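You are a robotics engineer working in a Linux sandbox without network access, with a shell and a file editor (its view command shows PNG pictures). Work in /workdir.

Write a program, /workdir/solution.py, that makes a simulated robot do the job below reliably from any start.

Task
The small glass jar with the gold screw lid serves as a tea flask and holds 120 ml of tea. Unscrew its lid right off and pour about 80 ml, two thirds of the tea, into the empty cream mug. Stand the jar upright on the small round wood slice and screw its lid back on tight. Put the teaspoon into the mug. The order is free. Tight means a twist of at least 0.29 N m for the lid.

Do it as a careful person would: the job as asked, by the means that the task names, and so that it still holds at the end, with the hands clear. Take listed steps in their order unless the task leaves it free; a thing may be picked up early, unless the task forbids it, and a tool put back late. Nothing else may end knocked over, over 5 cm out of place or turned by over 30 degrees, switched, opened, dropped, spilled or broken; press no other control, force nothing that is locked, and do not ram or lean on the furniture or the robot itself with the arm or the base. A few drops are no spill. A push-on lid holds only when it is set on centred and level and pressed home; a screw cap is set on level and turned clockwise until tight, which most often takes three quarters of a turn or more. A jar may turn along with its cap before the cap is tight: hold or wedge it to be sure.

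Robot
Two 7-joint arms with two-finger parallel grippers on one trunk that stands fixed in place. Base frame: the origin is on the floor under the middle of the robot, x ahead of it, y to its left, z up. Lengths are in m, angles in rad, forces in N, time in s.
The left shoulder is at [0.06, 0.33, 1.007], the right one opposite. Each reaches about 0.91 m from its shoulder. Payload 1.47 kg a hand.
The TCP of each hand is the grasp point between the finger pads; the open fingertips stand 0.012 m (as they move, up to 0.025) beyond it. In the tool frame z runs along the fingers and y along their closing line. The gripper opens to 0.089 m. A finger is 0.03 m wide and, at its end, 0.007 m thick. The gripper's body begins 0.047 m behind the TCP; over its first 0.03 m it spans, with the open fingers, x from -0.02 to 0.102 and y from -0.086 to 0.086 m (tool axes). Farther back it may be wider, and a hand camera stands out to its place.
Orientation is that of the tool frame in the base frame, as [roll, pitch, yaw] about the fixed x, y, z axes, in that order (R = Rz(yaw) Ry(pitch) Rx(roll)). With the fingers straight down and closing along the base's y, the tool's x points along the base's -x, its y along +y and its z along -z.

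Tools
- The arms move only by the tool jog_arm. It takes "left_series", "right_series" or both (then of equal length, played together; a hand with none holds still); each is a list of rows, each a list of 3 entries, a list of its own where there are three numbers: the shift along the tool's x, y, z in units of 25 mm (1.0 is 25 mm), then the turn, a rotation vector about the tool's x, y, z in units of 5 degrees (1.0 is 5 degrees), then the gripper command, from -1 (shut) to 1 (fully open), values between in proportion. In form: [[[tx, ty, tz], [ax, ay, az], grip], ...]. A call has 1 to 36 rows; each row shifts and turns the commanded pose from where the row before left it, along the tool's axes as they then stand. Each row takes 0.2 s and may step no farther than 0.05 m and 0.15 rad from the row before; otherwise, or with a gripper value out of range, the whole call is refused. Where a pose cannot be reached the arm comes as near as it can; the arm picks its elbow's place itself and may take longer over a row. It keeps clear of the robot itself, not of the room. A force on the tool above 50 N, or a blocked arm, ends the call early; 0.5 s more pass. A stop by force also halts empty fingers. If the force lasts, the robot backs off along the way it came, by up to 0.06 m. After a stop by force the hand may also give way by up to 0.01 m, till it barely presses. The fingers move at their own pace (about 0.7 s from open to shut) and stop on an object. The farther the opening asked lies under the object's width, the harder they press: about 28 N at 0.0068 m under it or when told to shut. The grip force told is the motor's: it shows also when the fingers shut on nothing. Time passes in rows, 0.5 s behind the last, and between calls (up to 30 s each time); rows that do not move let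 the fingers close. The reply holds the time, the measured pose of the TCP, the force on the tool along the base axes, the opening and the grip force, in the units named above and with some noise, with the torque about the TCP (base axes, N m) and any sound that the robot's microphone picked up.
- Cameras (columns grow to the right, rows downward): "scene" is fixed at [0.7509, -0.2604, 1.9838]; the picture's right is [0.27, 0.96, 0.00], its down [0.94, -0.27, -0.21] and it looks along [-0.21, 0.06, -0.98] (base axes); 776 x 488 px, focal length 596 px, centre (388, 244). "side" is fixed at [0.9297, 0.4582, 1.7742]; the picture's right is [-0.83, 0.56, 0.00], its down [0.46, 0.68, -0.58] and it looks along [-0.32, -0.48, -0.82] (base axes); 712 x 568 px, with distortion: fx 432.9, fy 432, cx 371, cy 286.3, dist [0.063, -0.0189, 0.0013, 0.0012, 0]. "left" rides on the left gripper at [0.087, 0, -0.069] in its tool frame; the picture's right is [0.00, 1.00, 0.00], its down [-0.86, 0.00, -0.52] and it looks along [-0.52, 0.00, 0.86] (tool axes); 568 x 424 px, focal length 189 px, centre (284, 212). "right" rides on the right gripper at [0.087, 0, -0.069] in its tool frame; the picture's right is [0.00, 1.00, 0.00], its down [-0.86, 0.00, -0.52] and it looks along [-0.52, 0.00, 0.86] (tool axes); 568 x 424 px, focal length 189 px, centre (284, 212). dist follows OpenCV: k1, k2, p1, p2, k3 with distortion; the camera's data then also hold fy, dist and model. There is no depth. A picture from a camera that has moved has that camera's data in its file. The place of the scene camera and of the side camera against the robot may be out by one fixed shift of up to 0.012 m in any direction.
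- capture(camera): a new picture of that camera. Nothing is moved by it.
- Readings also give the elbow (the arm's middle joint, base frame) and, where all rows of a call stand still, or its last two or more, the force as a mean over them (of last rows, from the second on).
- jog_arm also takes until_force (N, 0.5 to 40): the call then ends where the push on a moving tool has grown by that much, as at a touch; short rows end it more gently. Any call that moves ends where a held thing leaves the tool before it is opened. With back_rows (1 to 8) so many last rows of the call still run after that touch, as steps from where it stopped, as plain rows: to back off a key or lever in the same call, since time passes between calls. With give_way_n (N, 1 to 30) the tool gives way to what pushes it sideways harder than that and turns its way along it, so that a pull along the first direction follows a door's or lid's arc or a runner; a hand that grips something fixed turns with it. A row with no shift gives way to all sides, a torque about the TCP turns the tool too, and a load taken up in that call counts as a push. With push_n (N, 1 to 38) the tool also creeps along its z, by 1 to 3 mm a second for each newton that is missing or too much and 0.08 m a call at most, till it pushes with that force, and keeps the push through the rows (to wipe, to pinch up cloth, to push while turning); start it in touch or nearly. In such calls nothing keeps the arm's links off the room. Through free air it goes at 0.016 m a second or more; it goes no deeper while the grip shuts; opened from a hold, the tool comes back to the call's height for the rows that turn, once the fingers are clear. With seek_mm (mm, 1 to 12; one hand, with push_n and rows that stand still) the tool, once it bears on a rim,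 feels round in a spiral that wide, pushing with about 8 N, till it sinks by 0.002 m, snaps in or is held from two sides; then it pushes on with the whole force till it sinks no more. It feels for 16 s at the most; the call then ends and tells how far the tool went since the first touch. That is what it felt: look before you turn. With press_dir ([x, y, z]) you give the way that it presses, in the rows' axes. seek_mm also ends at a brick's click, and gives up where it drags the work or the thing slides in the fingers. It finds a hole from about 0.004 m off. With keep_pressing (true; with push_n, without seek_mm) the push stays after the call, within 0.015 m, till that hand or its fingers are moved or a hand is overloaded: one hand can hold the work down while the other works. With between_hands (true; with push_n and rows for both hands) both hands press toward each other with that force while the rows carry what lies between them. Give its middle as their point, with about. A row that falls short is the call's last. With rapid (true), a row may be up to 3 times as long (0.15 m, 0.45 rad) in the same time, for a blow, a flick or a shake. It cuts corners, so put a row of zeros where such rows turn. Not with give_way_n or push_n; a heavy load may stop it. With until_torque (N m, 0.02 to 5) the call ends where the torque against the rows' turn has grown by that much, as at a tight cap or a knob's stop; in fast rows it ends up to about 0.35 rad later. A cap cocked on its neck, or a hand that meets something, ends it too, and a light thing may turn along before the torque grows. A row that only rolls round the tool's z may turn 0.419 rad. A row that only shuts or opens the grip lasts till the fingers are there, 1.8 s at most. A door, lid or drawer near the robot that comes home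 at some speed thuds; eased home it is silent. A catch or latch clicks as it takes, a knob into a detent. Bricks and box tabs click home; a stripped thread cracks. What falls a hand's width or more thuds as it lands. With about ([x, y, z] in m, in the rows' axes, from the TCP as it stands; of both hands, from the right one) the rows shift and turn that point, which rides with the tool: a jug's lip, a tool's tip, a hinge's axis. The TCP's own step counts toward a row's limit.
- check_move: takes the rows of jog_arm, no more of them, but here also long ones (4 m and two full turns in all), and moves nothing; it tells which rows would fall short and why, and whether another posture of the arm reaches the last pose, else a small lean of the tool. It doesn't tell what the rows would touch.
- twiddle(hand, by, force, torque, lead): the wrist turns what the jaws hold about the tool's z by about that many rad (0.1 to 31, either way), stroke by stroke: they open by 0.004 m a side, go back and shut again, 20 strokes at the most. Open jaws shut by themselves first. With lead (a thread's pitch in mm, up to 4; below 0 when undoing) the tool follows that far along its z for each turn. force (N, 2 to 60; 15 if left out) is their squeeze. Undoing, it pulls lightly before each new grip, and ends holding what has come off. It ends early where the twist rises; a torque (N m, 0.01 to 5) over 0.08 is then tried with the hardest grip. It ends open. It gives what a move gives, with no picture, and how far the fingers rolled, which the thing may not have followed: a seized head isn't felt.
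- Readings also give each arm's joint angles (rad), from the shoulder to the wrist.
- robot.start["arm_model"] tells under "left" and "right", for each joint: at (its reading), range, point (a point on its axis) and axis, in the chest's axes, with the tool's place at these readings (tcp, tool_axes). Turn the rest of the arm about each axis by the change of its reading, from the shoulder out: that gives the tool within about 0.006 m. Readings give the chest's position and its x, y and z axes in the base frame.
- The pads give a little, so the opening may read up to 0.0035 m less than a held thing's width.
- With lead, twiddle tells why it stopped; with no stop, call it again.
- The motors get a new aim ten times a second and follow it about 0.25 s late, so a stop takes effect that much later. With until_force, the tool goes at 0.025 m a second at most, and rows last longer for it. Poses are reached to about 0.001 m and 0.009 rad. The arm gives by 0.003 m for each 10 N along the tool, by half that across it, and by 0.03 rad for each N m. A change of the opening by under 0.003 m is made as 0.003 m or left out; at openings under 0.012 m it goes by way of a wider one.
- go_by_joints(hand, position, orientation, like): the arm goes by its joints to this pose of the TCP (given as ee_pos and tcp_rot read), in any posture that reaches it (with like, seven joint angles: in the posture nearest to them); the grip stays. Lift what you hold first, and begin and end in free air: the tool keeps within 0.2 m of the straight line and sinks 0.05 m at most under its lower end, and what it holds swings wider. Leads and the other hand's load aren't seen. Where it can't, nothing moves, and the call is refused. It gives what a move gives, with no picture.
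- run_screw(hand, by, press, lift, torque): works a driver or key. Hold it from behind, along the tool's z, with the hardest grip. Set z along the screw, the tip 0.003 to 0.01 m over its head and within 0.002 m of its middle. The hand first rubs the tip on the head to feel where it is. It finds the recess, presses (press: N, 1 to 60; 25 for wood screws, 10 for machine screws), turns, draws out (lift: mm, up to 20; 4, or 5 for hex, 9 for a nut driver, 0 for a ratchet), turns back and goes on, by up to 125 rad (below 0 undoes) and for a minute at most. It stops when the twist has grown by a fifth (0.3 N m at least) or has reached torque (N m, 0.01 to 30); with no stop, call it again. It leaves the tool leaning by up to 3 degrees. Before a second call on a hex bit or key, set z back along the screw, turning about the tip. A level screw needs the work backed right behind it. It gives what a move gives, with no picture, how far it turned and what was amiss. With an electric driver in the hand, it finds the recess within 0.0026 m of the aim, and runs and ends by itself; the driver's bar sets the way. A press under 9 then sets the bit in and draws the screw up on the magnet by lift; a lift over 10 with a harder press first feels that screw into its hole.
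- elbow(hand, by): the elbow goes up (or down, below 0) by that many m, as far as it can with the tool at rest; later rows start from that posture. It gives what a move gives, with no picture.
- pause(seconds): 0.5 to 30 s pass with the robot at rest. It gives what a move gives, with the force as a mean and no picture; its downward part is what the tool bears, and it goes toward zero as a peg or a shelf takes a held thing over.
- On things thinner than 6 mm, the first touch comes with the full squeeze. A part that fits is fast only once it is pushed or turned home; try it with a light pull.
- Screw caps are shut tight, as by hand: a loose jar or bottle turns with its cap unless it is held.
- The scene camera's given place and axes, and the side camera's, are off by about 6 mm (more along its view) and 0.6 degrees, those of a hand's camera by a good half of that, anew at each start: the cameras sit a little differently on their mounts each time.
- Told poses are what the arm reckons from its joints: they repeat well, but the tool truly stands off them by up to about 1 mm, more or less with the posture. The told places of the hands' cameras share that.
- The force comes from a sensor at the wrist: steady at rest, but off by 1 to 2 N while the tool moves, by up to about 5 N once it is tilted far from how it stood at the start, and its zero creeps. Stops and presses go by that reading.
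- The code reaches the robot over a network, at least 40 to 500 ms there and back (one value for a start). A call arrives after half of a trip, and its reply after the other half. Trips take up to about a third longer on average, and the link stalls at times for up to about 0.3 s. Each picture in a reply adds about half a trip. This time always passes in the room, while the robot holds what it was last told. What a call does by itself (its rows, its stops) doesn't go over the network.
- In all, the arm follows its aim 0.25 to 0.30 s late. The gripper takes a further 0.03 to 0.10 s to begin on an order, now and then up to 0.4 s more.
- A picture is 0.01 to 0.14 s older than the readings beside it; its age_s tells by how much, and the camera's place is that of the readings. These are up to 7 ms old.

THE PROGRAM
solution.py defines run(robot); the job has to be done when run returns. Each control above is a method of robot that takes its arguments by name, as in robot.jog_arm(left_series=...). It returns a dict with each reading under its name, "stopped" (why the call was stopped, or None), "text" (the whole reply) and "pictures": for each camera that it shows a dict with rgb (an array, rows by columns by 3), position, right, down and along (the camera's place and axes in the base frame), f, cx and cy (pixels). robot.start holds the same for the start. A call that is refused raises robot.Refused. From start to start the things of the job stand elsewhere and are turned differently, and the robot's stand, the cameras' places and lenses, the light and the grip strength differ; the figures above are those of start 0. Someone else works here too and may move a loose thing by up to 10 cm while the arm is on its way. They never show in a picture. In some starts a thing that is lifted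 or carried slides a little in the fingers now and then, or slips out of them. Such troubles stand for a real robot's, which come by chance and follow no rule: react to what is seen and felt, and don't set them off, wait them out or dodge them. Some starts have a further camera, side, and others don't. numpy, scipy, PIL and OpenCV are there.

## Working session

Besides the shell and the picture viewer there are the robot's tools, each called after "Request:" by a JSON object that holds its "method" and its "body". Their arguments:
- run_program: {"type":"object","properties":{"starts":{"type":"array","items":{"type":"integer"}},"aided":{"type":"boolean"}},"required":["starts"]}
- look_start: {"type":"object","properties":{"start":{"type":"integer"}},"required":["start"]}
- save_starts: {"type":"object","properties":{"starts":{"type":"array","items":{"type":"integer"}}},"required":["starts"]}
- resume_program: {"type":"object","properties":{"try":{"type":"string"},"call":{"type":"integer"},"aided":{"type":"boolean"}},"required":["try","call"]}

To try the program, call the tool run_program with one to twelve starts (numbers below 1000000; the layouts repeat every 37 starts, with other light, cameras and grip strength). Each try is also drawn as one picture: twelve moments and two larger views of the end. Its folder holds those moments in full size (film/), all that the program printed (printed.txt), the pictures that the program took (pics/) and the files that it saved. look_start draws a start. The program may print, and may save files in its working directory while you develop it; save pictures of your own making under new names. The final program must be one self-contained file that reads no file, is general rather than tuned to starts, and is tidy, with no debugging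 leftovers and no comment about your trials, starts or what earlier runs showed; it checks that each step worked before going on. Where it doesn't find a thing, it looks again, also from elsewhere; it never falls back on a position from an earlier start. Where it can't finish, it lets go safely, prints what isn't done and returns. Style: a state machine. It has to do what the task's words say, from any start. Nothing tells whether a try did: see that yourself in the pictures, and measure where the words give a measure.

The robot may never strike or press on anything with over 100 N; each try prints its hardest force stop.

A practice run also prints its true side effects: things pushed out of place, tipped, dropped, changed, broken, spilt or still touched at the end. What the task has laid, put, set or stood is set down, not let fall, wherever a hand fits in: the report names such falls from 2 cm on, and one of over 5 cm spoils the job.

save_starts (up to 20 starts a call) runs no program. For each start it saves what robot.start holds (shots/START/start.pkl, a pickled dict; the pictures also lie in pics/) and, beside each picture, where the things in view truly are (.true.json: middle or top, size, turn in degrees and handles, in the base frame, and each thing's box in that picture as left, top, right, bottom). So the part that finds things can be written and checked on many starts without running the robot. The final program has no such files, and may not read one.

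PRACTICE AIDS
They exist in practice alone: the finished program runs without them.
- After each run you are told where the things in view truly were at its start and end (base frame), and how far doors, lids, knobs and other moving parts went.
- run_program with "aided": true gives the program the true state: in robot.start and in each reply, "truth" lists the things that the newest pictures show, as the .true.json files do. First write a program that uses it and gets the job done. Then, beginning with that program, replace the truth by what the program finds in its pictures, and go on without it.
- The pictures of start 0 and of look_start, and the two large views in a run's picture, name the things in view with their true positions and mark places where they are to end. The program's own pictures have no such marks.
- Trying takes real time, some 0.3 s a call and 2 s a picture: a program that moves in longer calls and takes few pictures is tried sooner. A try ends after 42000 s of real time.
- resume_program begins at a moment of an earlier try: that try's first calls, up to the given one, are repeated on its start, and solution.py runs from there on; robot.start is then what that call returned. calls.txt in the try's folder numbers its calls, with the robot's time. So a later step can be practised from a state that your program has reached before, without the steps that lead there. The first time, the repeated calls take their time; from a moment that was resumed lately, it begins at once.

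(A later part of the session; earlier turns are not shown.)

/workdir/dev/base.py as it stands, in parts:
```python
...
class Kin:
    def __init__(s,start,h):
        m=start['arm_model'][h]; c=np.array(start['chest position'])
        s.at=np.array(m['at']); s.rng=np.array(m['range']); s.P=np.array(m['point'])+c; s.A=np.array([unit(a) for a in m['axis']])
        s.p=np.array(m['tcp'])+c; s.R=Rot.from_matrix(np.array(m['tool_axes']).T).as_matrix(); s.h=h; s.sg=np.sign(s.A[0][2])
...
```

Request:
{"method": "run_program", "body": {"starts": [1,2,3,4,5,6,7,9], "aided": true}}

```text
start 1: the program ran to its end; ended at 51 s after 33 calls; force stops 0; side effects: none; picture: runs/004_start1/film.png
truly, at the start (base frame, m): button jar middle [0.615, 0.116, 0.794], turned -146.0 degrees; mug middle [0.819, 0.39, 0.797], turned 74.0 degrees; birch slice middle [0.763, -0.063, 0.754], turned -125.0 degrees; teaspoon middle [0.645, 0.276, 0.757], turned 169.0 degrees; lid middle [0.615, 0.116, 0.834], turned -146.0 degrees
truly, at the end (base frame, m): button jar middle [0.615, 0.116, 0.794], turned -146.0 degrees; mug middle [0.819, 0.39, 0.797], turned 74.0 degrees; birch slice middle [0.763, -0.063, 0.754], turned -125.0 degrees; teaspoon middle [0.645, 0.277, 0.757], turned 169.0 degrees; lid middle [0.615, 0.116, 0.834], turned -146.0 degrees; birch stick middle [0.926, 0.232, 0.757], turned -152.0 degrees; frosted pine cone middle [0.937, 0.307, 0.765], turned -90.0 degrees; frosted cone pick middle [0.945, 0.262, 0.773], turned -90.0 degrees; birch stick middle [0.963, 0.252, 0.756], turned -152.0 degrees; frosted pine cone middle [0.973, 0.216, 0.77], turned -90.0 degrees; frosted pine cone middle [0.997, 0.303, 0.774], turned -90.0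 degrees; pine sprig middle [1.012, 0.234, 0.768], turned -89.0 degrees; wool pompom middle [1.014, 0.263, 0.763], turned -90.0 degrees; wool pompom middle [1.012, 0.198, 0.764], turned -89.0 degrees; mini bauble middle [1.043, 0.243, 0.767], turned -102.0 degrees; mini bauble middle [1.04, 0.211, 0.767], turned -102.0 degrees
75, 0.838])
grip t 15.0 left [0.6122, 0.1165, 0.8458] [-3.14, -0.171, -0.368] F [0.4, -0.2, 0.2] T [0.03, 0.07, 0.0] w 0.0573 27.6 q [0.374, 0.433, -0.005, 1.881, 0.002, 0.656, 0.0] None
lift t 17.5 left [0.6139, 0.1172, 0.9764] [3.141, -0.171, -0.368] F [0.2, 0.0, -2.4] T [0.01, 0.04, 0.0] w 0.0573 27.8 q [0.367, 0.281, 0.002, 1.705, -0.002, 0.984, 0.0] None
   TRUE button jar ([0.616, 0.116, 0.924], -146.0, 0, [0.88, 0.969])
carry t 19.7 left [0.5836, 0.217, 0.974] [3.133, -0.171, -0.367] F [0.4, -0.5, -1.9] T [0.09, 0.07, 0.01] w 0.0573 26.8 q [0.251, 0.094, -0.052, 1.957, 0.052, 0.925, -0.195] None
carry t 21.8 left [0.6137, 0.1161, 0.9762] [-3.135, -0.18, -0.368] F [0.2, -0.2, -2.3] T [0.02, 0.05, 0.0] w 0.0573 27.5 q [0.36, 0.276, 0.012, 1.717, -0.014, 0.969, 0.012] None
   TRUE button jar ([0.616, 0.116, 0.924], -146.0, 1, [0.879, 0.968])
STOP stopped in row 10 (left hand): the force on the tool changed by as much as was asked; the commanded pose now lies on the row's line, as far along as the tool got
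  off left [-0.0002  0.0004  0.0059] 0.005
down t 26.9 left [0.6129, 0.1171, 0.8462] [-3.142, -0.17, -0.366] F [-0.2, 0.0, -1.8] T [-0.01, -0.04, 0.0] w 0.0573 27.6 q [0.351, 0.435, 0.017, 1.876, -0.012, 0.661, 0.009] stopped in row 10 (left hand): the force on the tool changed by as much as was asked; the commanded pose now lies on the row's line, as far along as the tool got
   TRUE teaspoon ([0.645, 0.276, 0.757], 169.0, 0, [0.75, 0.764])
STOP stopped in row 10 (left hand): the force on the tool changed by as much as was asked; the commanded pose now lies on the row's line, as far along as the tool got
  off left [-0.0004 -0.0003  0.0096] 0.005
touch t 38.0 left [0.6937, 0.2662, 0.7746] [3.142, 0.0, -0.187] F [0.2, 0.2, 0.8] T [-0.03, 0.08, 0.0] w 0.0269 0.0 q [0.098, 0.792, 0.002, 1.456, -0.002, 0.894, -0.086] stopped in row 10 (left hand): the force on the tool changed by as much as was asked; the commanded pose now lies on the row's line, as far along as the tool got
grip t 40.6 left [0.6938, 0.2662, 0.7763] [3.141, -0.002, -0.195] F [0.6, 0.1, 0.4] T [-0.03, 0.06, 0.01] w 0.0082 28.2 q [0.098, 0.789, 0.003, 1.456, -0.003, 0.895, -0.093] None
lift t 42.8 left [0.6942, 0.2666, 0.8784] [3.138, 0.007, -0.196] F [0.1, 0.1, 0.1] T [-0.02, 0.0, 0.0] w 0.0082 27.4 q [0.093, 0.66, 0.007, 1.365, -0.002, 1.124, -0.096] None
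   TRUE teaspoon ([0.645, 0.276, 0.86], 169.0, 1, [0.852, 0.867])
   TRUE teaspoon ([0.644, 0.275, 0.858], 169.0, 1, [0.851, 0.866])

start 2: the program ran to its end; ended at 54 s after 34 calls; force stops 0; side effects: none; picture: runs/004_start2/film.png
truly, at the start (base frame, m): button jar middle [0.643, -0.218, 0.794], turned 94.0 degrees; mug middle [0.807, 0.108, 0.797], turned -83.0 degrees; birch slice middle [0.823, -0.107, 0.754], turned 139.0 degrees; teaspoon middle [0.686, 0.336, 0.757], turned -131.0 degrees
truly, at the end (base frame, m): button jar middle [0.643, -0.218, 0.794], turned 94.0 degrees; mug middle [0.807, 0.108, 0.797], turned -83.0 degrees; birch slice middle [0.823, -0.107, 0.754], turned 139.0 degrees; teaspoon middle [0.685, 0.336, 0.757], turned -130.0 degrees; plywood plaque middle [0.83, 0.51, 0.752], turned -87.0 degrees; glue brush middle [0.96, 0.43, 0.755], turned -4.0 degrees; plywood gift tag middle [0.826, 0.615, 0.752], turned -109.0 degrees; frosted pine cone middle [0.937, 0.207, 0.765], turned -90.0 degrees; frosted cone pick middle [0.945, 0.162, 0.773], turned -90.0 degrees; lid middle [0.643, -0.218, 0.834], turned 94.0 degrees; posted stamp middle [0.985, 0.55, 0.779], turned -87.0 degrees; birch stick middle [0.926, 0.132, 0.757], turned -152.0 degrees; frosted pine cone middle [0.997, 0.203, 0.774], turned -90.0 degrees; birch stick middle [0.963, 0.152, 0.756], turned -152.0 degrees; bead dish middle [0.705, -0.508, 0.77], turned -90.0 degrees; frosted pine cone middle [0.972, 0.116, 0.77], turned -90.0 degrees
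truly, parts that move: planner back cover turns from 0 (shut) to 190 (open) degrees: 184.8 at the start, 184.8 to 184.8 on the way, 184.8 at the end; planner front cover turns from -2 (shut) to 190 (open) degrees: 184.8 at the start, 184.8 to 184.8 on the way, 184.8 at the end; top left pedestal drawer slides from 0 (shut) to 393 (open) mm: 0 at the start, 0 to 0 on the way, 0 at the end
, 0.189] F [0.3, -0.4, -2.3] T [0.05, 0.09, 0.0] w 0.0571 28.0 q [0.166, 0.274, 0.028, 1.717, -0.009, 0.979, 0.007] None
   TRUE button jar ([0.643, -0.218, 0.925], 94.0, 0, [0.881, 0.969])
carry t 19.1 right [0.6108, -0.1184, 0.9753] [3.135, -0.175, 0.192] F [0.4, -0.3, -2.5] T [0.05, 0.06, 0.0] w 0.0571 27.5 q [0.305, 0.272, 0.084, 1.721, -0.075, 0.979, 0.23] None
carry t 21.2 right [0.6411, -0.2174, 0.9751] [-3.135, -0.178, 0.19] F [0.2, -0.5, -2.3] T [0.08, 0.05, 0.01] w 0.0571 27.6 q [0.161, 0.272, 0.033, 1.723, -0.003, 0.969, 0.0] None
   TRUE button jar ([0.644, -0.217, 0.925], 94.0, 0, [0.88, 0.969])
STOP stopped in row 11 (right hand): the force on the tool changed by as much as was asked; the commanded pose now lies on the row's line, as far along as the tool got
  off right [ 0.0001 -0.0001  0.0049] 0.007
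down t 26.6 right [0.6411, -0.2185, 0.8452] [3.136, -0.171, 0.192] F [0.4, -0.6, -1.7] T [0.07, 0.09, 0.01] w 0.0571 27.8 q [0.168, 0.433, 0.026, 1.883, -0.026, 0.653, 0.017] stopped in row 11 (right hand): the force on the tool changed by as much as was asked; the commanded pose now lies on the row's line, as far along as the tool got
   TRUE teaspoon ([0.686, 0.336, 0.757], -131.0, 0, [0.75, 0.764])
STOP stopped in row 11 (left hand): the force on the tool changed by as much as was asked; the commanded pose now lies on the row's line, as far along as the tool got
  off left [ 0.0006 -0.0002  0.0093] 0.009
touch t 40.0 left [0.7194, 0.3735, 0.7743] [3.142, 0.002, 0.864] F [0.1, 0.1, 0.6] T [0.01, 0.04, 0.0] w 0.0269 0.2 q [-0.009, 0.883, -0.084, 1.297, 0.08, 0.967, 0.756] stopped in row 11 (left hand): the force on the tool changed by as much as was asked; the commanded pose now lies on the row's line, as far along as the tool got
grip t 42.2 left [0.719, 0.3731, 0.779] [3.14, -0.007, 0.855] F [0.7, 0.2, 2.5] T [-0.05, 0.0, 0.0] w 0.0 21.8 q [-0.005, 0.869, -0.086, 1.309, 0.075, 0.96, 0.75] None
STOP stopped in row 3 (left hand): the held thing left the tool; the commanded pose is now the measured one
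  off left [-0.0003  0.0007 -0.0675] 0.001
lift t 43.3 left [0.7191, 0.3742, 0.8098] [3.141, 0.0, 0.856] F [0.2, -0.2, -0.2] T [0.03, 0.02, -0.02] w 0.0 22.7 q [-0.009, 0.829, -0.087, 1.286, 0.075, 1.03, 0.749] stopped in row 3 (left hand): the held thing left the tool; the commanded pose is now the measured one
   TRUE teaspoon ([0.685, 0.336, 0.757], -130.0, 5, [0.749, 0.765])
   TRUE teaspoon ([0.685, 0.336, 0.757], -130.0, 5, [0.749, 0.765])

start 3: the program ran to its end; ended at 35 s after 21 calls; force stops 0; side effects: none; picture: runs/004_start3/film.png
truly, at the start (base frame, m): button jar middle [0.804, -0.336, 0.794], turned 24.0 degrees; mug middle [0.828, -0.158, 0.797], turned 125.0 degrees; birch slice middle [0.67, -0.233, 0.754], turned -74.0 degrees; teaspoon middle [0.759, 0.122, 0.757], turned -179.0 degrees
truly, at the end (base frame, m): button jar middle [0.804, -0.337, 0.794], turned 25.0 degrees; mug middle [0.828, -0.158, 0.797], turned 125.0 degrees; birch slice middle [0.67, -0.233, 0.754], turned -74.0 degrees; teaspoon middle [0.759, 0.122, 0.757], turned -179.0 degrees; birch stick middle [0.976, 0.182, 0.757], turned -152.0 degrees; lid middle [0.804, -0.337, 0.834], turned 25.0 degrees; frosted cone pick middle [0.995, 0.212, 0.773], turned -90.0 degrees; frosted pine cone middle [0.987, 0.257, 0.765], turned -90.0 degrees; frosted pine cone middle [1.023, 0.166, 0.77], turned -90.0 degrees; birch stick middle [1.013, 0.202, 0.756], turned -152.0 degrees; bead dish middle [0.755, -0.573, 0.77], turned -90.0 degrees; wool pompom middle [1.062, 0.148, 0.764], turned -89.0 degrees; pine sprig middle [1.062, 0.183, 0.768], turned -89.0 degrees; frosted pine cone middle [1.047, 0.253, 0.774], turned -90.0 degrees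; card list page middle [1.048, -0.014, 0.758], its own corners [[0.926, 0.076, 0.754], [0.934, -0.104, 0.762], [1.169, -0.093, 0.763], [1.161, 0.086, 0.754]], 100% lying open; wool pompom middle [1.064, 0.213, 0.763], turned -90.0 degrees
truly, parts that move: planner back cover turns from 0 (shut) to 190 (open) degrees: 184.8 at the start, 184.8 to 184.8 on the way, 184.8 at the end
   TRUE button jar ([0.804, -0.336, 0.794], 24.0, 0, [0.75, 0.838])
   TRUE button jar ([0.804, -0.336, 0.794], 24.0, 0, [0.75, 0.838])
grip t 15.8 right [0.7999, -0.336, 0.8474] [-3.14, -0.344, -0.014] F [-1.4, 1.1, 2.5] T [0.01, 0.12, 0.0] w 0.0567 27.3 q [-0.007, 0.834, -0.002, 1.279, 0.002, 0.684, 0.003] None
lift t 18.3 right [0.7995, -0.3359, 0.9754] [3.142, -0.344, -0.004] F [0.2, -0.1, -2.7] T [0.02, 0.03, 0.01] w 0.0567 28.0 q [-0.009, 0.726, 0.0, 1.093, 0.002, 0.979, -0.005] None
   TRUE button jar ([0.804, -0.336, 0.922], 25.0, 0, [0.878, 0.966])
carry t 20.7 right [0.7701, -0.2363, 0.9767] [-3.14, -0.344, -0.005] F [0.1, -0.2, -2.6] T [0.05, 0.03, 0.03] w 0.0567 27.7 q [0.15, 0.618, -0.009, 1.265, -0.054, 0.918, 0.175] None
carry t 22.8 right [0.8002, -0.3359, 0.9783] [-3.14, -0.344, -0.012] F [0.2, 0.3, -2.4] T [-0.04, 0.06, -0.01] w 0.0567 27.3 q [-0.007, 0.73, -0.002, 1.08, 0.002, 0.99, 0.003] None
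   TRUE button jar ([0.804, -0.336, 0.924], 24.0, 0, [0.88, 0.969])
STOP stopped in row 10 (right hand): the force on the tool changed by as much as was asked; the commanded pose now lies on the row's line, as far along as the tool got
  off right [0.0002 0.0005 0.0057] 0.007
down t 27.9 right [0.8002, -0.3355, 0.8476] [3.137, -0.339, -0.002] F [0.8, 0.0, -1.3] T [0.0, 0.06, 0.02] w 0.0567 27.9 q [-0.005, 0.838, -0.003, 1.272, -0.003, 0.695, -0.002] stopped in row 10 (right hand): the force on the tool changed by as much as was asked; the commanded pose now lies on the row's line, as far along as the tool got
   TRUE teaspoon ([0.759, 0.122, 0.757], -179.0, 0, [0.75, 0.764])

start 4: the program ran to its end; ended at 56 s after 34 calls; force stops 0; side effects: none; picture: runs/004_start4/film.png
truly, at the start (base frame, m): button jar middle [0.799, -0.181, 0.794], turned 17.0 degrees; mug middle [0.644, 0.176, 0.797], turned 105.0 degrees; birch slice middle [0.742, 0.254, 0.754], turned 85.0 degrees; teaspoon middle [0.722, 0.345, 0.757], turned -5.0 degrees
truly, at the end (base frame, m): button jar middle [0.799, -0.181, 0.794], turned 17.0 degrees; mug middle [0.644, 0.176, 0.797], turned 105.0 degrees; birch slice middle [0.742, 0.254, 0.754], turned 85.0 degrees; teaspoon middle [0.725, 0.358, 0.757], turned -10.0 degrees; plywood plaque middle [0.83, 0.56, 0.752], turned -87.0 degrees; frosted pine cone middle [0.937, 0.257, 0.765], turned -90.0 degrees; frosted cone pick middle [0.945, 0.212, 0.773], turned -90.0 degrees; birch stick middle [0.926, 0.182, 0.757], turned -152.0 degrees; birch stick middle [0.963, 0.202, 0.756], turned -152.0 degrees; glue brush middle [0.96, 0.48, 0.755], turned -4.0 degrees; frosted pine cone middle [0.997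, 0.253, 0.774], turned -90.0 degrees; bead dish middle [0.705, -0.343, 0.77], turned -90.0 degrees; frosted pine cone middle [0.973, 0.166, 0.77], turned -90.0 degrees; wool pompom middle [1.014, 0.213, 0.763], turned -90.0 degrees; pine sprig middle [1.012, 0.184, 0.768], turned -89.0 degrees; wool pompom middle [1.012, 0.148, 0.764], turned -89.0 degrees
truly, parts that move: planner back cover turns from 0 (shut) to 190 (open) degrees: 184.8 at the start, 184.8 to 184.8 on the way, 184.8 at the end; planner front cover turns from -2 (shut) to 190 (open) degrees: 184.8 at the start, 184.8 to 184.8 on the way, 184.8 at the end
838])
grip t 16.7 right [0.7943, -0.1821, 0.8478] [3.141, -0.384, 0.199] F [-0.8, -0.1, 1.7] T [-0.01, 0.0, 0.02] w 0.0573 27.8 q [0.19, 0.845, 0.012, 1.279, -0.012, 0.634, 0.005] None
lift t 19.3 right [0.7947, -0.1822, 0.9753] [-3.141, -0.382, 0.199] F [-0.2, -0.1, -3.0] T [0.0, -0.04, 0.02] w 0.0573 28.2 q [0.19, 0.737, 0.016, 1.091, -0.012, 0.93, 0.003] None
   TRUE button jar ([0.8, -0.181, 0.922], 17.0, 0, [0.878, 0.966])
carry t 21.9 right [0.7647, -0.0815, 0.9782] [-3.141, -0.382, 0.201] F [0.2, 0.3, -2.4] T [-0.05, 0.07, -0.01] w 0.0573 28.3 q [0.354, 0.728, -0.002, 1.098, -0.07, 0.937, 0.185] None
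carry t 24.0 right [0.794, -0.1808, 0.9765] [-3.14, -0.382, 0.201] F [0.0, 0.0, -2.6] T [0.01, 0.03, 0.03] w 0.0573 27.7 q [0.188, 0.733, 0.019, 1.094, -0.014, 0.93, 0.005] None
   TRUE button jar ([0.799, -0.181, 0.924], 17.0, 0, [0.88, 0.968])
STOP stopped in row 11 (right hand): the force on the tool changed by as much as was asked; the commanded pose now lies on the row's line, as far along as the tool got
  off right [-0.0001 -0.0001  0.0055] 0.002
down t 29.7 right [0.7945, -0.182, 0.8477] [3.142, -0.384, 0.199] F [0.3, 0.0, -1.2] T [-0.01, 0.01, 0.01] w 0.0573 28.2 q [0.188, 0.845, 0.016, 1.279, -0.019, 0.634, 0.01] stopped in row 11 (right hand): the force on the tool changed by as much as was asked; the commanded pose now lies on the row's line, as far along as the tool got
   TRUE teaspoon ([0.722, 0.345, 0.757], -5.0, 0, [0.75, 0.764])
STOP stopped in row 10 (left hand): the force on the tool changed by as much as was asked; the commanded pose now lies on the row's line, as far along as the tool got
  off left [ 0.0006 -0.0002  0.0109] 0.005
touch t 42.5 left [0.6728, 0.3492, 0.7759] [3.138, 0.0, -0.091] F [0.0, 0.0, 0.4] T [0.02, 0.05, 0.01] w 0.0269 0.0 q [-0.045, 0.712, 0.016, 1.593, -0.009, 0.838, -0.119] stopped in row 10 (left hand): the force on the tool changed by as much as was asked; the commanded pose now lies on the row's line, as far along as the tool got
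grip t 44.8 left [0.6731, 0.3491, 0.7801] [-3.136, -0.004, -0.091] F [0.2, 0.1, 2.5] T [-0.01, -0.02, 0.01] w 0.0 22.9 q [-0.038, 0.703, 0.01, 1.597, -0.016, 0.838, -0.11] None
lift t 46.9 left [0.6734, 0.3494, 0.8778] [3.141, 0.002, -0.085] F [-0.1, -0.1, -0.4] T [0.01, -0.02, 0.0] w 0.0 22.6 q [-0.04, 0.567, 0.012, 1.517, -0.009, 1.059, -0.11] None
   TRUE teaspoon ([0.723, 0.347, 0.757], -6.0, 0, [0.75, 0.764])
   TRUE teaspoon ([0.723, 0.347, 0.757], -6.0, 0, [0.75, 0.764])

start 5: the program ran to its end; ended at 57 s after 34 calls; force stops 0; side effects: none; picture: runs/004_start5/film.png
truly, at the start (base frame, m): button jar middle [0.761, -0.463, 0.794], turned -85.0 degrees; mug middle [0.839, -0.199, 0.797], turned -123.0 degrees; birch slice middle [0.75, -0.363, 0.754], turned -61.0 degrees; teaspoon middle [0.742, 0.174, 0.757], turned -18.0 degrees
truly, at the end (base frame, m): button jar middle [0.761, -0.462, 0.794], turned -84.0 degrees; mug middle [0.839, -0.199, 0.797], turned -123.0 degrees; birch slice middle [0.75, -0.363, 0.754], turned -61.0 degrees; teaspoon middle [0.734, 0.095, 0.757], turned -13.0 degrees; birch stick middle [0.976, 0.182, 0.757], turned -152.0 degrees; frosted cone pick middle [0.995, 0.212, 0.773], turned -90.0 degrees; frosted pine cone middle [0.987, 0.257, 0.765], turned -90.0 degrees; lid middle [0.761, -0.462, 0.834], turned -84.0 degrees; birch stick middle [1.013, 0.202, 0.756], turned -152.0 degrees; frosted pine cone middle [1.023, 0.166, 0.77], turned -90.0 degrees; frosted pine cone middle [1.047, 0.253, 0.774], turned -90.0 degrees; pine sprig middle [1.062, 0.183, 0.768], turned -89.0 degrees; wool pompom middle [1.062, 0.148, 0.764], turned -89.0 degrees; wool pompom middle [1.064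, 0.213, 0.763], turned -90.0 degrees; mini bauble middle [1.09, 0.161, 0.767], turned -102.0 degrees; mini bauble middle [1.093, 0.193, 0.767], turned -102.0 degrees
truly, parts that move: top right pedestal drawer slides from 0 (shut) to 393 (open) mm: 0 at the start, 0 to 0 on the way, 0 at the end; planner back cover turns from 0 (shut) to 190 (open) degrees: 184.8 at the start, 184.8 to 184.8 on the way, 184.8 at the end
0.024, 1.29, 0.016, 0.833, -0.003] None
lift t 19.0 right [0.7586, -0.4628, 0.9745] [3.139, -0.216, -0.183] F [0.2, -0.2, -3.1] T [0.03, 0.01, 0.0] w 0.0573 27.9 q [-0.175, 0.719, -0.024, 1.054, 0.016, 1.15, -0.012] None
   TRUE button jar ([0.762, -0.462, 0.922], -84.0, 0, [0.878, 0.966])
carry t 21.5 right [0.7284, -0.3616, 0.9769] [-3.136, -0.216, -0.195] F [-0.2, -0.3, -2.7] T [0.04, -0.01, 0.0] w 0.0573 27.6 q [-0.026, 0.525, -0.016, 1.358, -0.023, 1.042, 0.162] None
carry t 23.9 right [0.7593, -0.4635, 0.9762] [3.14, -0.22, -0.185] F [-0.3, 0.5, -2.7] T [-0.06, -0.04, -0.03] w 0.0573 27.8 q [-0.173, 0.721, -0.026, 1.049, 0.019, 1.152, -0.012] None
   TRUE button jar ([0.762, -0.463, 0.924], -84.0, 0, [0.88, 0.968])
STOP stopped in row 10 (right hand): the force on the tool changed by as much as was asked; the commanded pose now lies on the row's line, as far along as the tool got
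  off right [-0.0004  0.0001  0.0059] 0.003
down t 29.4 right [0.7581, -0.4624, 0.8467] [3.14, -0.218, -0.185] F [0.2, 0.0, -1.6] T [0.01, 0.02, -0.01] w 0.0573 28.0 q [-0.169, 0.801, -0.026, 1.288, 0.023, 0.834, -0.014] stopped in row 10 (right hand): the force on the tool changed by as much as was asked; the commanded pose now lies on the row's line, as far along as the tool got
  off right [-0.0006 -0.0003 -0.0027] 0.004
   TRUE teaspoon ([0.742, 0.174, 0.757], -18.0, 0, [0.75, 0.764])
  off left [0.0006 0.0004 0.0023] 0.003
  off left [-0.0013  0.0001 -0.0023] 0.001
STOP stopped in row 10 (left hand): the force on the tool changed by as much as was asked; the commanded pose now lies on the row's line, as far along as the tool got
  off left [-0.0002 -0.0004  0.0101] 0.001
touch t 42.2 left [0.6942, 0.1891, 0.7751] [-3.141, 0.0, -0.314] F [0.1, 0.1, 0.3] T [0.0, 0.02, 0.0] w 0.0269 0.1 q [0.202, 0.836, 0.023, 1.374, -0.021, 0.932, -0.084] stopped in row 10 (left hand): the force on the tool changed by as much as was asked; the commanded pose now lies on the row's line, as far along as the tool got
grip t 44.7 left [0.6942, 0.189, 0.7785] [-3.141, 0.0, -0.314] F [0.2, -0.1, 0.0] T [0.0, 0.03, -0.01] w 0.0 22.2 q [0.202, 0.831, 0.023, 1.375, -0.021, 0.935, -0.084] None
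lift t 46.9 left [0.6942, 0.1893, 0.8774] [-3.141, 0.0, -0.314] F [0.1, 0.0, -0.1] T [0.0, 0.03, -0.01] w 0.0 23.0 q [0.199, 0.707, 0.028, 1.292, -0.019, 1.143, -0.086] None
   TRUE teaspoon ([0.734, 0.095, 0.757], -13.0, 18, [0.746, 0.769])
   TRUE teaspoon ([0.734, 0.095, 0.757], -13.0, 18, [0.746, 0.769])

start 6: the program ran to its end; ended at 61 s after 34 calls; force stops 0; side effects: none; picture: runs/004_start6/film.png
truly, at the start (base frame, m): button jar middle [0.698, -0.156, 0.794], turned 39.0 degrees; mug middle [0.804, 0.079, 0.797], turned -73.0 degrees; birch slice middle [0.674, 0.01, 0.754], turned -165.0 degrees; teaspoon middle [0.695, 0.471, 0.757], turned 37.0 degrees; bead dish middle [0.657, -0.46, 0.77], turned -90.0 degrees
truly, at the end (base frame, m): button jar middle [0.699, -0.156, 0.794], turned 40.0 degrees; mug middle [0.804, 0.079, 0.797], turned -73.0 degrees; birch slice middle [0.674, 0.01, 0.754], turned -165.0 degrees; teaspoon middle [0.655, 0.521, 0.757], turned 38.0 degrees; plywood plaque middle [0.83, 0.61, 0.752], turned -87.0 degrees; frosted pine cone middle [0.937, 0.307, 0.765], turned -90.0 degrees; bead dish middle [0.657, -0.46, 0.77], turned -90.0 degrees; plywood gift tag middle [0.826, 0.715, 0.752], turned -109.0 degrees; glue brush middle [0.96, 0.53, 0.755], turned -4.0 degrees; frosted cone pick middle [0.945, 0.262, 0.773], turned -90.0 degrees; birch stick middle [0.926, 0.232, 0.757], turned -152.0 degrees; birch stick middle [0.963, 0.252, 0.756], turned -152.0 degrees; frosted pine cone middle [0.997, 0.303, 0.774], turned -90.0 degrees; lid middle [0.699, -0.156, 0.834], turned 40.0 degrees; posted stamp middle [0.985, 0.65, 0.779], turned -87.0 degrees; frosted pine cone middle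 [0.973, 0.216, 0.77], turned -90.0 degrees
truly, parts that move: planner back cover turns from 0 (shut) to 190 (open) degrees: 184.8 at the start, 184.8 to 184.8 on the way, 184.8 at the end; planner front cover turns from -2 (shut) to 190 (open) degrees: 184.8 at the start, 184.8 to 184.8 on the way, 184.8 at the end; top left pedestal drawer slides from 0 (shut) to 393 (open) mm: 0 at the start, 0 to 0 on the way, 0 at the end
, -0.173, 0.271] F [0.8, -0.4, -2.8] T [0.07, 0.13, 0.02] w 0.0567 28.0 q [0.248, 0.525, 0.023, 1.351, -0.009, 1.093, 0.0] None
   TRUE button jar ([0.699, -0.156, 0.923], 40.0, 0, [0.879, 0.967])
carry t 24.1 right [0.6659, -0.0564, 0.9742] [3.135, -0.171, 0.264] F [0.6, -0.4, -2.5] T [0.06, 0.1, 0.01] w 0.0567 27.5 q [0.405, 0.552, 0.042, 1.309, -0.066, 1.114, 0.201] None
carry t 26.4 right [0.6963, -0.1567, 0.9754] [-3.138, -0.18, 0.263] F [0.7, -0.3, -2.7] T [0.07, 0.12, 0.01] w 0.0567 28.1 q [0.246, 0.518, 0.026, 1.363, -0.012, 1.08, 0.009] None
   TRUE button jar ([0.699, -0.156, 0.924], 39.0, 0, [0.88, 0.969])
STOP stopped in row 10 (right hand): the force on the tool changed by as much as was asked; the commanded pose now lies on the row's line, as far along as the tool got
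  off right [ 0.0003 -0.0004  0.0053] 0.006
down t 32.5 right [0.6963, -0.1569, 0.8456] [3.138, -0.177, 0.271] F [0.6, -0.6, -2.2] T [0.07, 0.12, 0.02] w 0.0567 27.9 q [0.246, 0.641, 0.024, 1.55, -0.024, 0.775, 0.01] stopped in row 10 (right hand): the force on the tool changed by as much as was asked; the commanded pose now lies on the row's line, as far along as the tool got
   TRUE teaspoon ([0.695, 0.471, 0.757], 37.0, 0, [0.75, 0.764])
STOP stopped in row 8 (left hand): the force on the tool changed by as much as was asked; the commanded pose now lies on the row's line, as far along as the tool got
  off left [-0.0001  0.0006  0.0106] 0.005
touch t 46.2 left [0.655, 0.4415, 0.7756] [-3.137, -0.002, 0.648] F [0.2, 0.3, 0.3] T [-0.05, 0.0, 0.0] w 0.0267 0.0 q [-0.148, 0.689, -0.044, 1.634, 0.031, 0.82, 0.445] stopped in row 8 (left hand): the force on the tool changed by as much as was asked; the commanded pose now lies on the row's line, as far along as the tool got
grip t 48.8 left [0.6549, 0.4416, 0.7798] [3.138, 0.0, 0.646] F [0.3, 0.0, 2.4] T [0.01, -0.07, 0.0] w 0.0 22.0 q [-0.154, 0.681, -0.04, 1.635, 0.037, 0.826, 0.436] None
STOP stopped in row 3 (left hand): the held thing left the tool; the commanded pose is now the measured one
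  off left [-0.0003  0.0001 -0.0679] 0.003
lift t 50.0 left [0.6547, 0.4416, 0.8107] [3.14, 0.002, 0.646] F [-0.1, 0.1, 0.4] T [-0.03, -0.02, 0.0] w 0.0 22.7 q [-0.152, 0.628, -0.042, 1.625, 0.037, 0.89, 0.438] stopped in row 3 (left hand): the held thing left the tool; the commanded pose is now the measured one
   TRUE teaspoon ([0.695, 0.472, 0.757], 36.0, 0, [0.75, 0.764])
   TRUE teaspoon ([0.695, 0.472, 0.757], 36.0, 0, [0.75, 0.764])

start 7: the program ran to its end; ended at 55 s after 34 calls; force stops 0; side effects: none; picture: runs/004_start7/film.png
truly, at the start (base frame, m): button jar middle [0.761, -0.448, 0.794], turned -103.0 degrees; mug middle [0.68, -0.122, 0.797], turned -163.0 degrees; birch slice middle [0.74, -0.312, 0.754], turned 41.0 degrees; teaspoon middle [0.582, 0.165, 0.757], turned -166.0 degrees
truly, at the end (base frame, m): button jar middle [0.761, -0.449, 0.794], turned -104.0 degrees; mug middle [0.68, -0.122, 0.797], turned -163.0 degrees; birch slice middle [0.74, -0.312, 0.754], turned 41.0 degrees; teaspoon middle [0.581, 0.165, 0.757], turned -166.0 degrees; birch stick middle [0.876, 0.132, 0.757], turned -152.0 degrees; frosted cone pick middle [0.895, 0.162, 0.773], turned -90.0 degrees; birch stick middle [0.913, 0.152, 0.756], turned -152.0 degrees; frosted pine cone middle [0.923, 0.116, 0.77], turned -90.0 degrees; lid middle [0.761, -0.449, 0.834], turned -104.0 degrees; pine sprig middle [0.962, 0.134, 0.768], turned -89.0 degrees; wool pompom middle [0.962, 0.098, 0.764], turned -89.0 degrees; plywood plaque middle [0.78, 0.51, 0.752], turned -87.0 degrees; pine sprig middle [0.987, 0.079, 0.768], turned -90.0 degrees; bead dish middle [0.655, -0.631, 0.77], turned -90.0 degrees; card list page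 middle [0.948, -0.064, 0.758], its own corners [[0.826, 0.026, 0.754], [0.834, -0.154, 0.762], [1.069, -0.143, 0.763], [1.061, 0.036, 0.754]], 100% lying open; cards divider middle [0.949, -0.064, 0.757], its own corners [[0.827, 0.024, 0.753], [0.837, -0.156, 0.762], [1.071, -0.143, 0.762], [1.061, 0.037, 0.753]], 100% lying open
truly, parts that move: planner back cover turns from 0 (shut) to 190 (open) degrees: 184.8 at the start, 184.8 to 184.8 on the way, 184.8 at the end; top right pedestal drawer slides from 0 (shut) to 393 (open) mm: 0 at the start, 0 to 0 on the way, 0 at the end; planner front cover turns from -2 (shut) to 190 (open) degrees: 184.8 at the start, 184.8 to 184.8 on the way, 184.8 at the end
 F [0.4, -0.1, -2.5] T [0.0, 0.07, 0.02] w 0.0576 27.3 q [-0.175, 0.709, 0.012, 1.068, -0.009, 1.155, 0.003] None
   TRUE button jar ([0.761, -0.449, 0.924], -103.0, 1, [0.88, 0.969])
carry t 20.2 right [0.7288, -0.3469, 0.976] [3.141, -0.211, -0.166] F [0.1, -0.1, -2.0] T [0.01, 0.04, 0.02] w 0.0576 27.5 q [-0.031, 0.532, 0.021, 1.351, -0.051, 1.051, 0.173] None
carry t 22.3 right [0.7585, -0.4482, 0.9752] [3.141, -0.21, -0.166] F [-0.1, 0.2, -2.7] T [-0.03, 0.0, 0.01] w 0.0576 27.8 q [-0.173, 0.714, 0.009, 1.061, -0.005, 1.157, 0.0] None
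   TRUE button jar ([0.761, -0.449, 0.924], -103.0, 1, [0.88, 0.969])
STOP stopped in row 11 (right hand): the force on the tool changed by as much as was asked; the commanded pose now lies on the row's line, as far along as the tool got
  off right [-0.0004 -0.0004  0.005 ] 0.002
down t 28.2 right [0.7582, -0.448, 0.8457] [3.141, -0.209, -0.168] F [0.1, -0.1, -1.6] T [0.0, 0.04, 0.02] w 0.0576 27.7 q [-0.171, 0.799, 0.005, 1.29, -0.005, 0.843, 0.002] stopped in row 11 (right hand): the force on the tool changed by as much as was asked; the commanded pose now lies on the row's line, as far along as the tool got
   TRUE teaspoon ([0.582, 0.165, 0.757], -166.0, 0, [0.75, 0.764])
STOP stopped in row 9 (left hand): the force on the tool changed by as much as was asked; the commanded pose now lies on the row's line, as far along as the tool got
  off left [-0.     -0.0001  0.0102] 0.003
touch t 41.6 left [0.6305, 0.177, 0.7752] [3.142, -0.002, 0.246] F [-0.1, 0.0, 0.1] T [0.0, -0.02, 0.0] w 0.0268 0.0 q [0.26, 0.644, 0.003, 1.716, -0.005, 0.782, 0.511] stopped in row 9 (left hand): the force on the tool changed by as much as was asked; the commanded pose now lies on the row's line, as far along as the tool got
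grip t 44.1 left [0.6308, 0.1768, 0.7792] [-3.142, 0.006, 0.246] F [0.9, 0.2, 2.7] T [-0.06, 0.0, 0.0] w 0.0 22.2 q [0.257, 0.641, 0.005, 1.703, -0.002, 0.803, 0.508] None
STOP stopped in row 3 (left hand): the held thing left the tool; the commanded pose is now the measured one
  off left [ 0.0001 -0.0004 -0.0633] 0.003
lift t 45.2 left [0.6306, 0.1766, 0.8149] [3.14, 0.002, 0.244] F [-0.2, -0.1, 0.7] T [0.0, -0.01, 0.0] w 0.0 22.8 q [0.257, 0.576, 0.005, 1.698, -0.002, 0.869, 0.508] stopped in row 3 (left hand): the held thing left the tool; the commanded pose is now the measured one
   TRUE teaspoon ([0.581, 0.165, 0.757], -166.0, 5, [0.749, 0.765])
   TRUE teaspoon ([0.581, 0.165, 0.757], -166.0, 5, [0.749, 0.765])

start 9: the program ran to its end; ended at 60 s after 34 calls; force stops 0; side effects: none; picture: runs/004_start9/film.png
truly, at the start (base frame, m): button jar middle [0.562, -0.306, 0.794], turned -177.0 degrees; mug middle [0.718, 0.02, 0.797], turned 160.0 degrees; birch slice middle [0.59, -0.134, 0.754], turned -49.0 degrees; teaspoon middle [0.695, 0.198, 0.757], turned -48.0 degrees; lid middle [0.562, -0.306, 0.834], turned -177.0 degrees
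truly, at the end (base frame, m): button jar middle [0.562, -0.306, 0.794], turned -177.0 degrees; mug middle [0.718, 0.02, 0.797], turned 160.0 degrees; birch slice middle [0.59, -0.134, 0.754], turned -49.0 degrees; teaspoon middle [0.696, 0.198, 0.757], turned -49.0 degrees; frosted pine cone middle [0.887, 0.207, 0.765], turned -90.0 degrees; birch stick middle [0.876, 0.132, 0.757], turned -152.0 degrees; frosted cone pick middle [0.895, 0.162, 0.773], turned -90.0 degrees; lid middle [0.562, -0.306, 0.834], turned -177.0 degrees; birch stick middle [0.913, 0.152, 0.756], turned -152.0 degrees; frosted pine cone middle [0.922, 0.116, 0.77], turned -90.0 degrees; frosted pine cone middle [0.947, 0.203, 0.774], turned -90.0 degrees; plywood plaque middle [0.78, 0.51, 0.752], turned -87.0 degrees; wool pompom middle [0.964, 0.163, 0.763], turned -90.0 degrees; pine sprig middle [0.961, 0.134, 0.768], turned -89.0 degrees; bead dish middle [0.655, -0.502, 0.77], turned -90.0 degrees; glue brush middle [0.91, 0.43, 0.755], turned -4.0 degrees
truly, parts that move: planner back cover turns from 0 (shut) to 190 (open) degrees: 184.8 at the start, 184.8 to 184.8 on the way, 184.8 at the end
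8 27.4 q [0.047, -0.024, 0.002, 2.1, -0.005, 0.892, 0.007] None
   TRUE button jar ([0.562, -0.306, 0.923], -177.0, 0, [0.879, 0.968])
carry t 21.9 right [0.5297, -0.2059, 0.9758] [3.14, -0.176, 0.052] F [0.2, 0.1, -2.7] T [-0.03, 0.04, -0.01] w 0.0568 27.8 q [0.15, -0.072, 0.12, 2.145, -0.04, 0.897, 0.241] None
carry t 24.1 right [0.56, -0.3057, 0.9752] [-3.141, -0.175, 0.052] F [-0.2, 0.2, -2.5] T [-0.03, 0.0, -0.02] w 0.0568 28.2 q [0.047, -0.026, 0.002, 2.096, 0.0, 0.895, -0.003] None
   TRUE button jar ([0.562, -0.306, 0.924], -177.0, 0, [0.879, 0.968])
STOP stopped in row 10 (right hand): the force on the tool changed by as much as was asked; the commanded pose now lies on the row's line, as far along as the tool got
  off right [ 0.0003 -0.0003  0.0048] 0.005
down t 29.9 right [0.5602, -0.3064, 0.8451] [-3.142, -0.171, 0.051] F [0.0, 0.3, -2.5] T [-0.03, 0.0, 0.0] w 0.0568 28.3 q [0.045, 0.176, 0.002, 2.262, 0.0, 0.534, -0.003] stopped in row 10 (right hand): the force on the tool changed by as much as was asked; the commanded pose now lies on the row's line, as far along as the tool got
   TRUE teaspoon ([0.695, 0.198, 0.757], -48.0, 0, [0.75, 0.764])
  off left [-0.0005 -0.0025 -0.0003] 0.008
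STOP stopped in row 11 (left hand): the force on the tool changed by as much as was asked; the commanded pose now lies on the row's line, as far along as the tool got
  off left [0.0012 0.0001 0.0101] 0.007
touch t 45.2 left [0.6627, 0.2353, 0.7751] [-3.141, 0.005, -0.843] F [-0.4, 0.6, 0.3] T [-0.07, -0.06, 0.0] w 0.0269 0.0 q [0.108, 0.705, 0.059, 1.607, -0.058, 0.836, -0.651] stopped in row 11 (left hand): the force on the tool changed by as much as was asked; the commanded pose now lies on the row's line, as far along as the tool got
grip t 47.7 left [0.6625, 0.2349, 0.7796] [3.14, -0.009, -0.834] F [-0.1, 0.2, 2.6] T [-0.09, -0.16, -0.01] w 0.0 22.6 q [0.101, 0.693, 0.065, 1.62, -0.047, 0.826, -0.651] None
STOP stopped in row 3 (left hand): the held thing left the tool; the commanded pose is now the measured one
  off left [-0.0007 -0.0007 -0.0709] 0.008
lift t 48.8 left [0.662, 0.2346, 0.8072] [3.14, -0.007, -0.834] F [-0.4, -0.2, 0.1] T [0.05, -0.04, -0.01] w 0.0 23.1 q [0.099, 0.644, 0.068, 1.611, -0.045, 0.883, -0.651] stopped in row 3 (left hand): the held thing left the tool; the commanded pose is now the measured one
   TRUE teaspoon ([0.696, 0.198, 0.757], -49.0, 0, [0.75, 0.764])
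   TRUE teaspoon ([0.696, 0.198, 0.757], -49.0, 0, [0.75, 0.764])
```

```bash
cd /workdir; cat > dev/vis.py <<'E'
import json,numpy as np,cv2
from PIL import Image
def load(f):
    f=f.replace('.png','').replace('.json','')
    d={k:(np.array(v) if isinstance(v,list) else v) for k,v in json.load(open(f+'.json')).items()}
    d['rgb']=np.array(Image.open(f+'.png').convert('RGB')); return d
def proj(c,P):
    d=np.asarray(P)-c['position']; z=d@c['along']; x=d@c['right']/z; y=d@c['down']/z
    if 'dist' in c:
        k1,k2,p1,p2,k3=c['dist']; r=x*x+y*y; f=1+k1*r+k2*r*r+k3*r**3
        x,y=x*f+2*p1*x*y+p2*(r+2*x*x),y*f+p1*(r+2*y*y)+2*p2*x*y
    return np.stack([c['cx']+c['f']*x,c['cy']+c.get('fy',c['f'])*y],-1)-0.5
def plane(c,o,u,v,ur,vr,res=0.0004,grid=0.01):
    U,V=np.meshgrid(np.arange(ur[0],ur[1],res),np.arange(vr[1],vr[0],-res))
    P=np.array(o)+U[...,None]*np.array(u)+V[...,None]*np.array(v); m=proj(c,P).astype(np.float32)
    im=cv2.remap(c['rgb'],m[...,0],m[...,1],cv2.INTER_CUBIC)
    if grid:
        ov=im.copy()
        for a in np.arange(np.ceil(ur[0]/grid),ur[1]/grid):
            x=int(round((a*grid-ur[0])/res)); cv2.line(ov,(x,0),(x,im.shape[0]),(0,255,255) if a%5 else (0,255,0),1)
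            if a%2==0: cv2.putText(im,str(int(a*grid*1000)),(x+1,10),0,0.35,(0,0,255))
        for a in np.arange(np.ceil(vr[0]/grid),vr[1]/grid):
            y=int(round((vr[1]-a*grid)/res)); cv2.line(ov,(0,y),(im.shape[1],y),(0,255,255) if a%5 else (0,255,0),1)
            if a%2==0: cv2.putText(im,str(int(a*grid*1000)),(0,y-1),0,0.35,(0,0,255))
        im=cv2.addWeighted(im,0.75,ov,0.25,0)
    return im
def row(ims):
    h=max(i.shape[0] for i in ims); return np.hstack([np.pad(i,((0,h-i.shape[0]),(0,4),(0,0))) for i in ims])
def col(ims):
    w=max(i.shape[1] for i in ims); return np.vstack([np.pad(i,((0,4),(0,w-i.shape[1]),(0,0))) for i in ims])
def save(im,f='/tmp/m.png'): Image.fromarray(im).save(f)
E
python3 -c "
import sys; sys.path.insert(0,'dev')
from vis import *
P='runs/003_start0/pics/'
ims=[plane(load(P+f),[0.5,-0.12,1.0],[1,0,0],[0,0,1],ur,(-0.04,0.3),0.0005) for f,ur in (('028_left',(-0.14,0.13)),('032_left',(-0.1,0.1)),('034_left',(-0.1,0.1)))]
save(row(ims))
"
```

```text
(no output)
```

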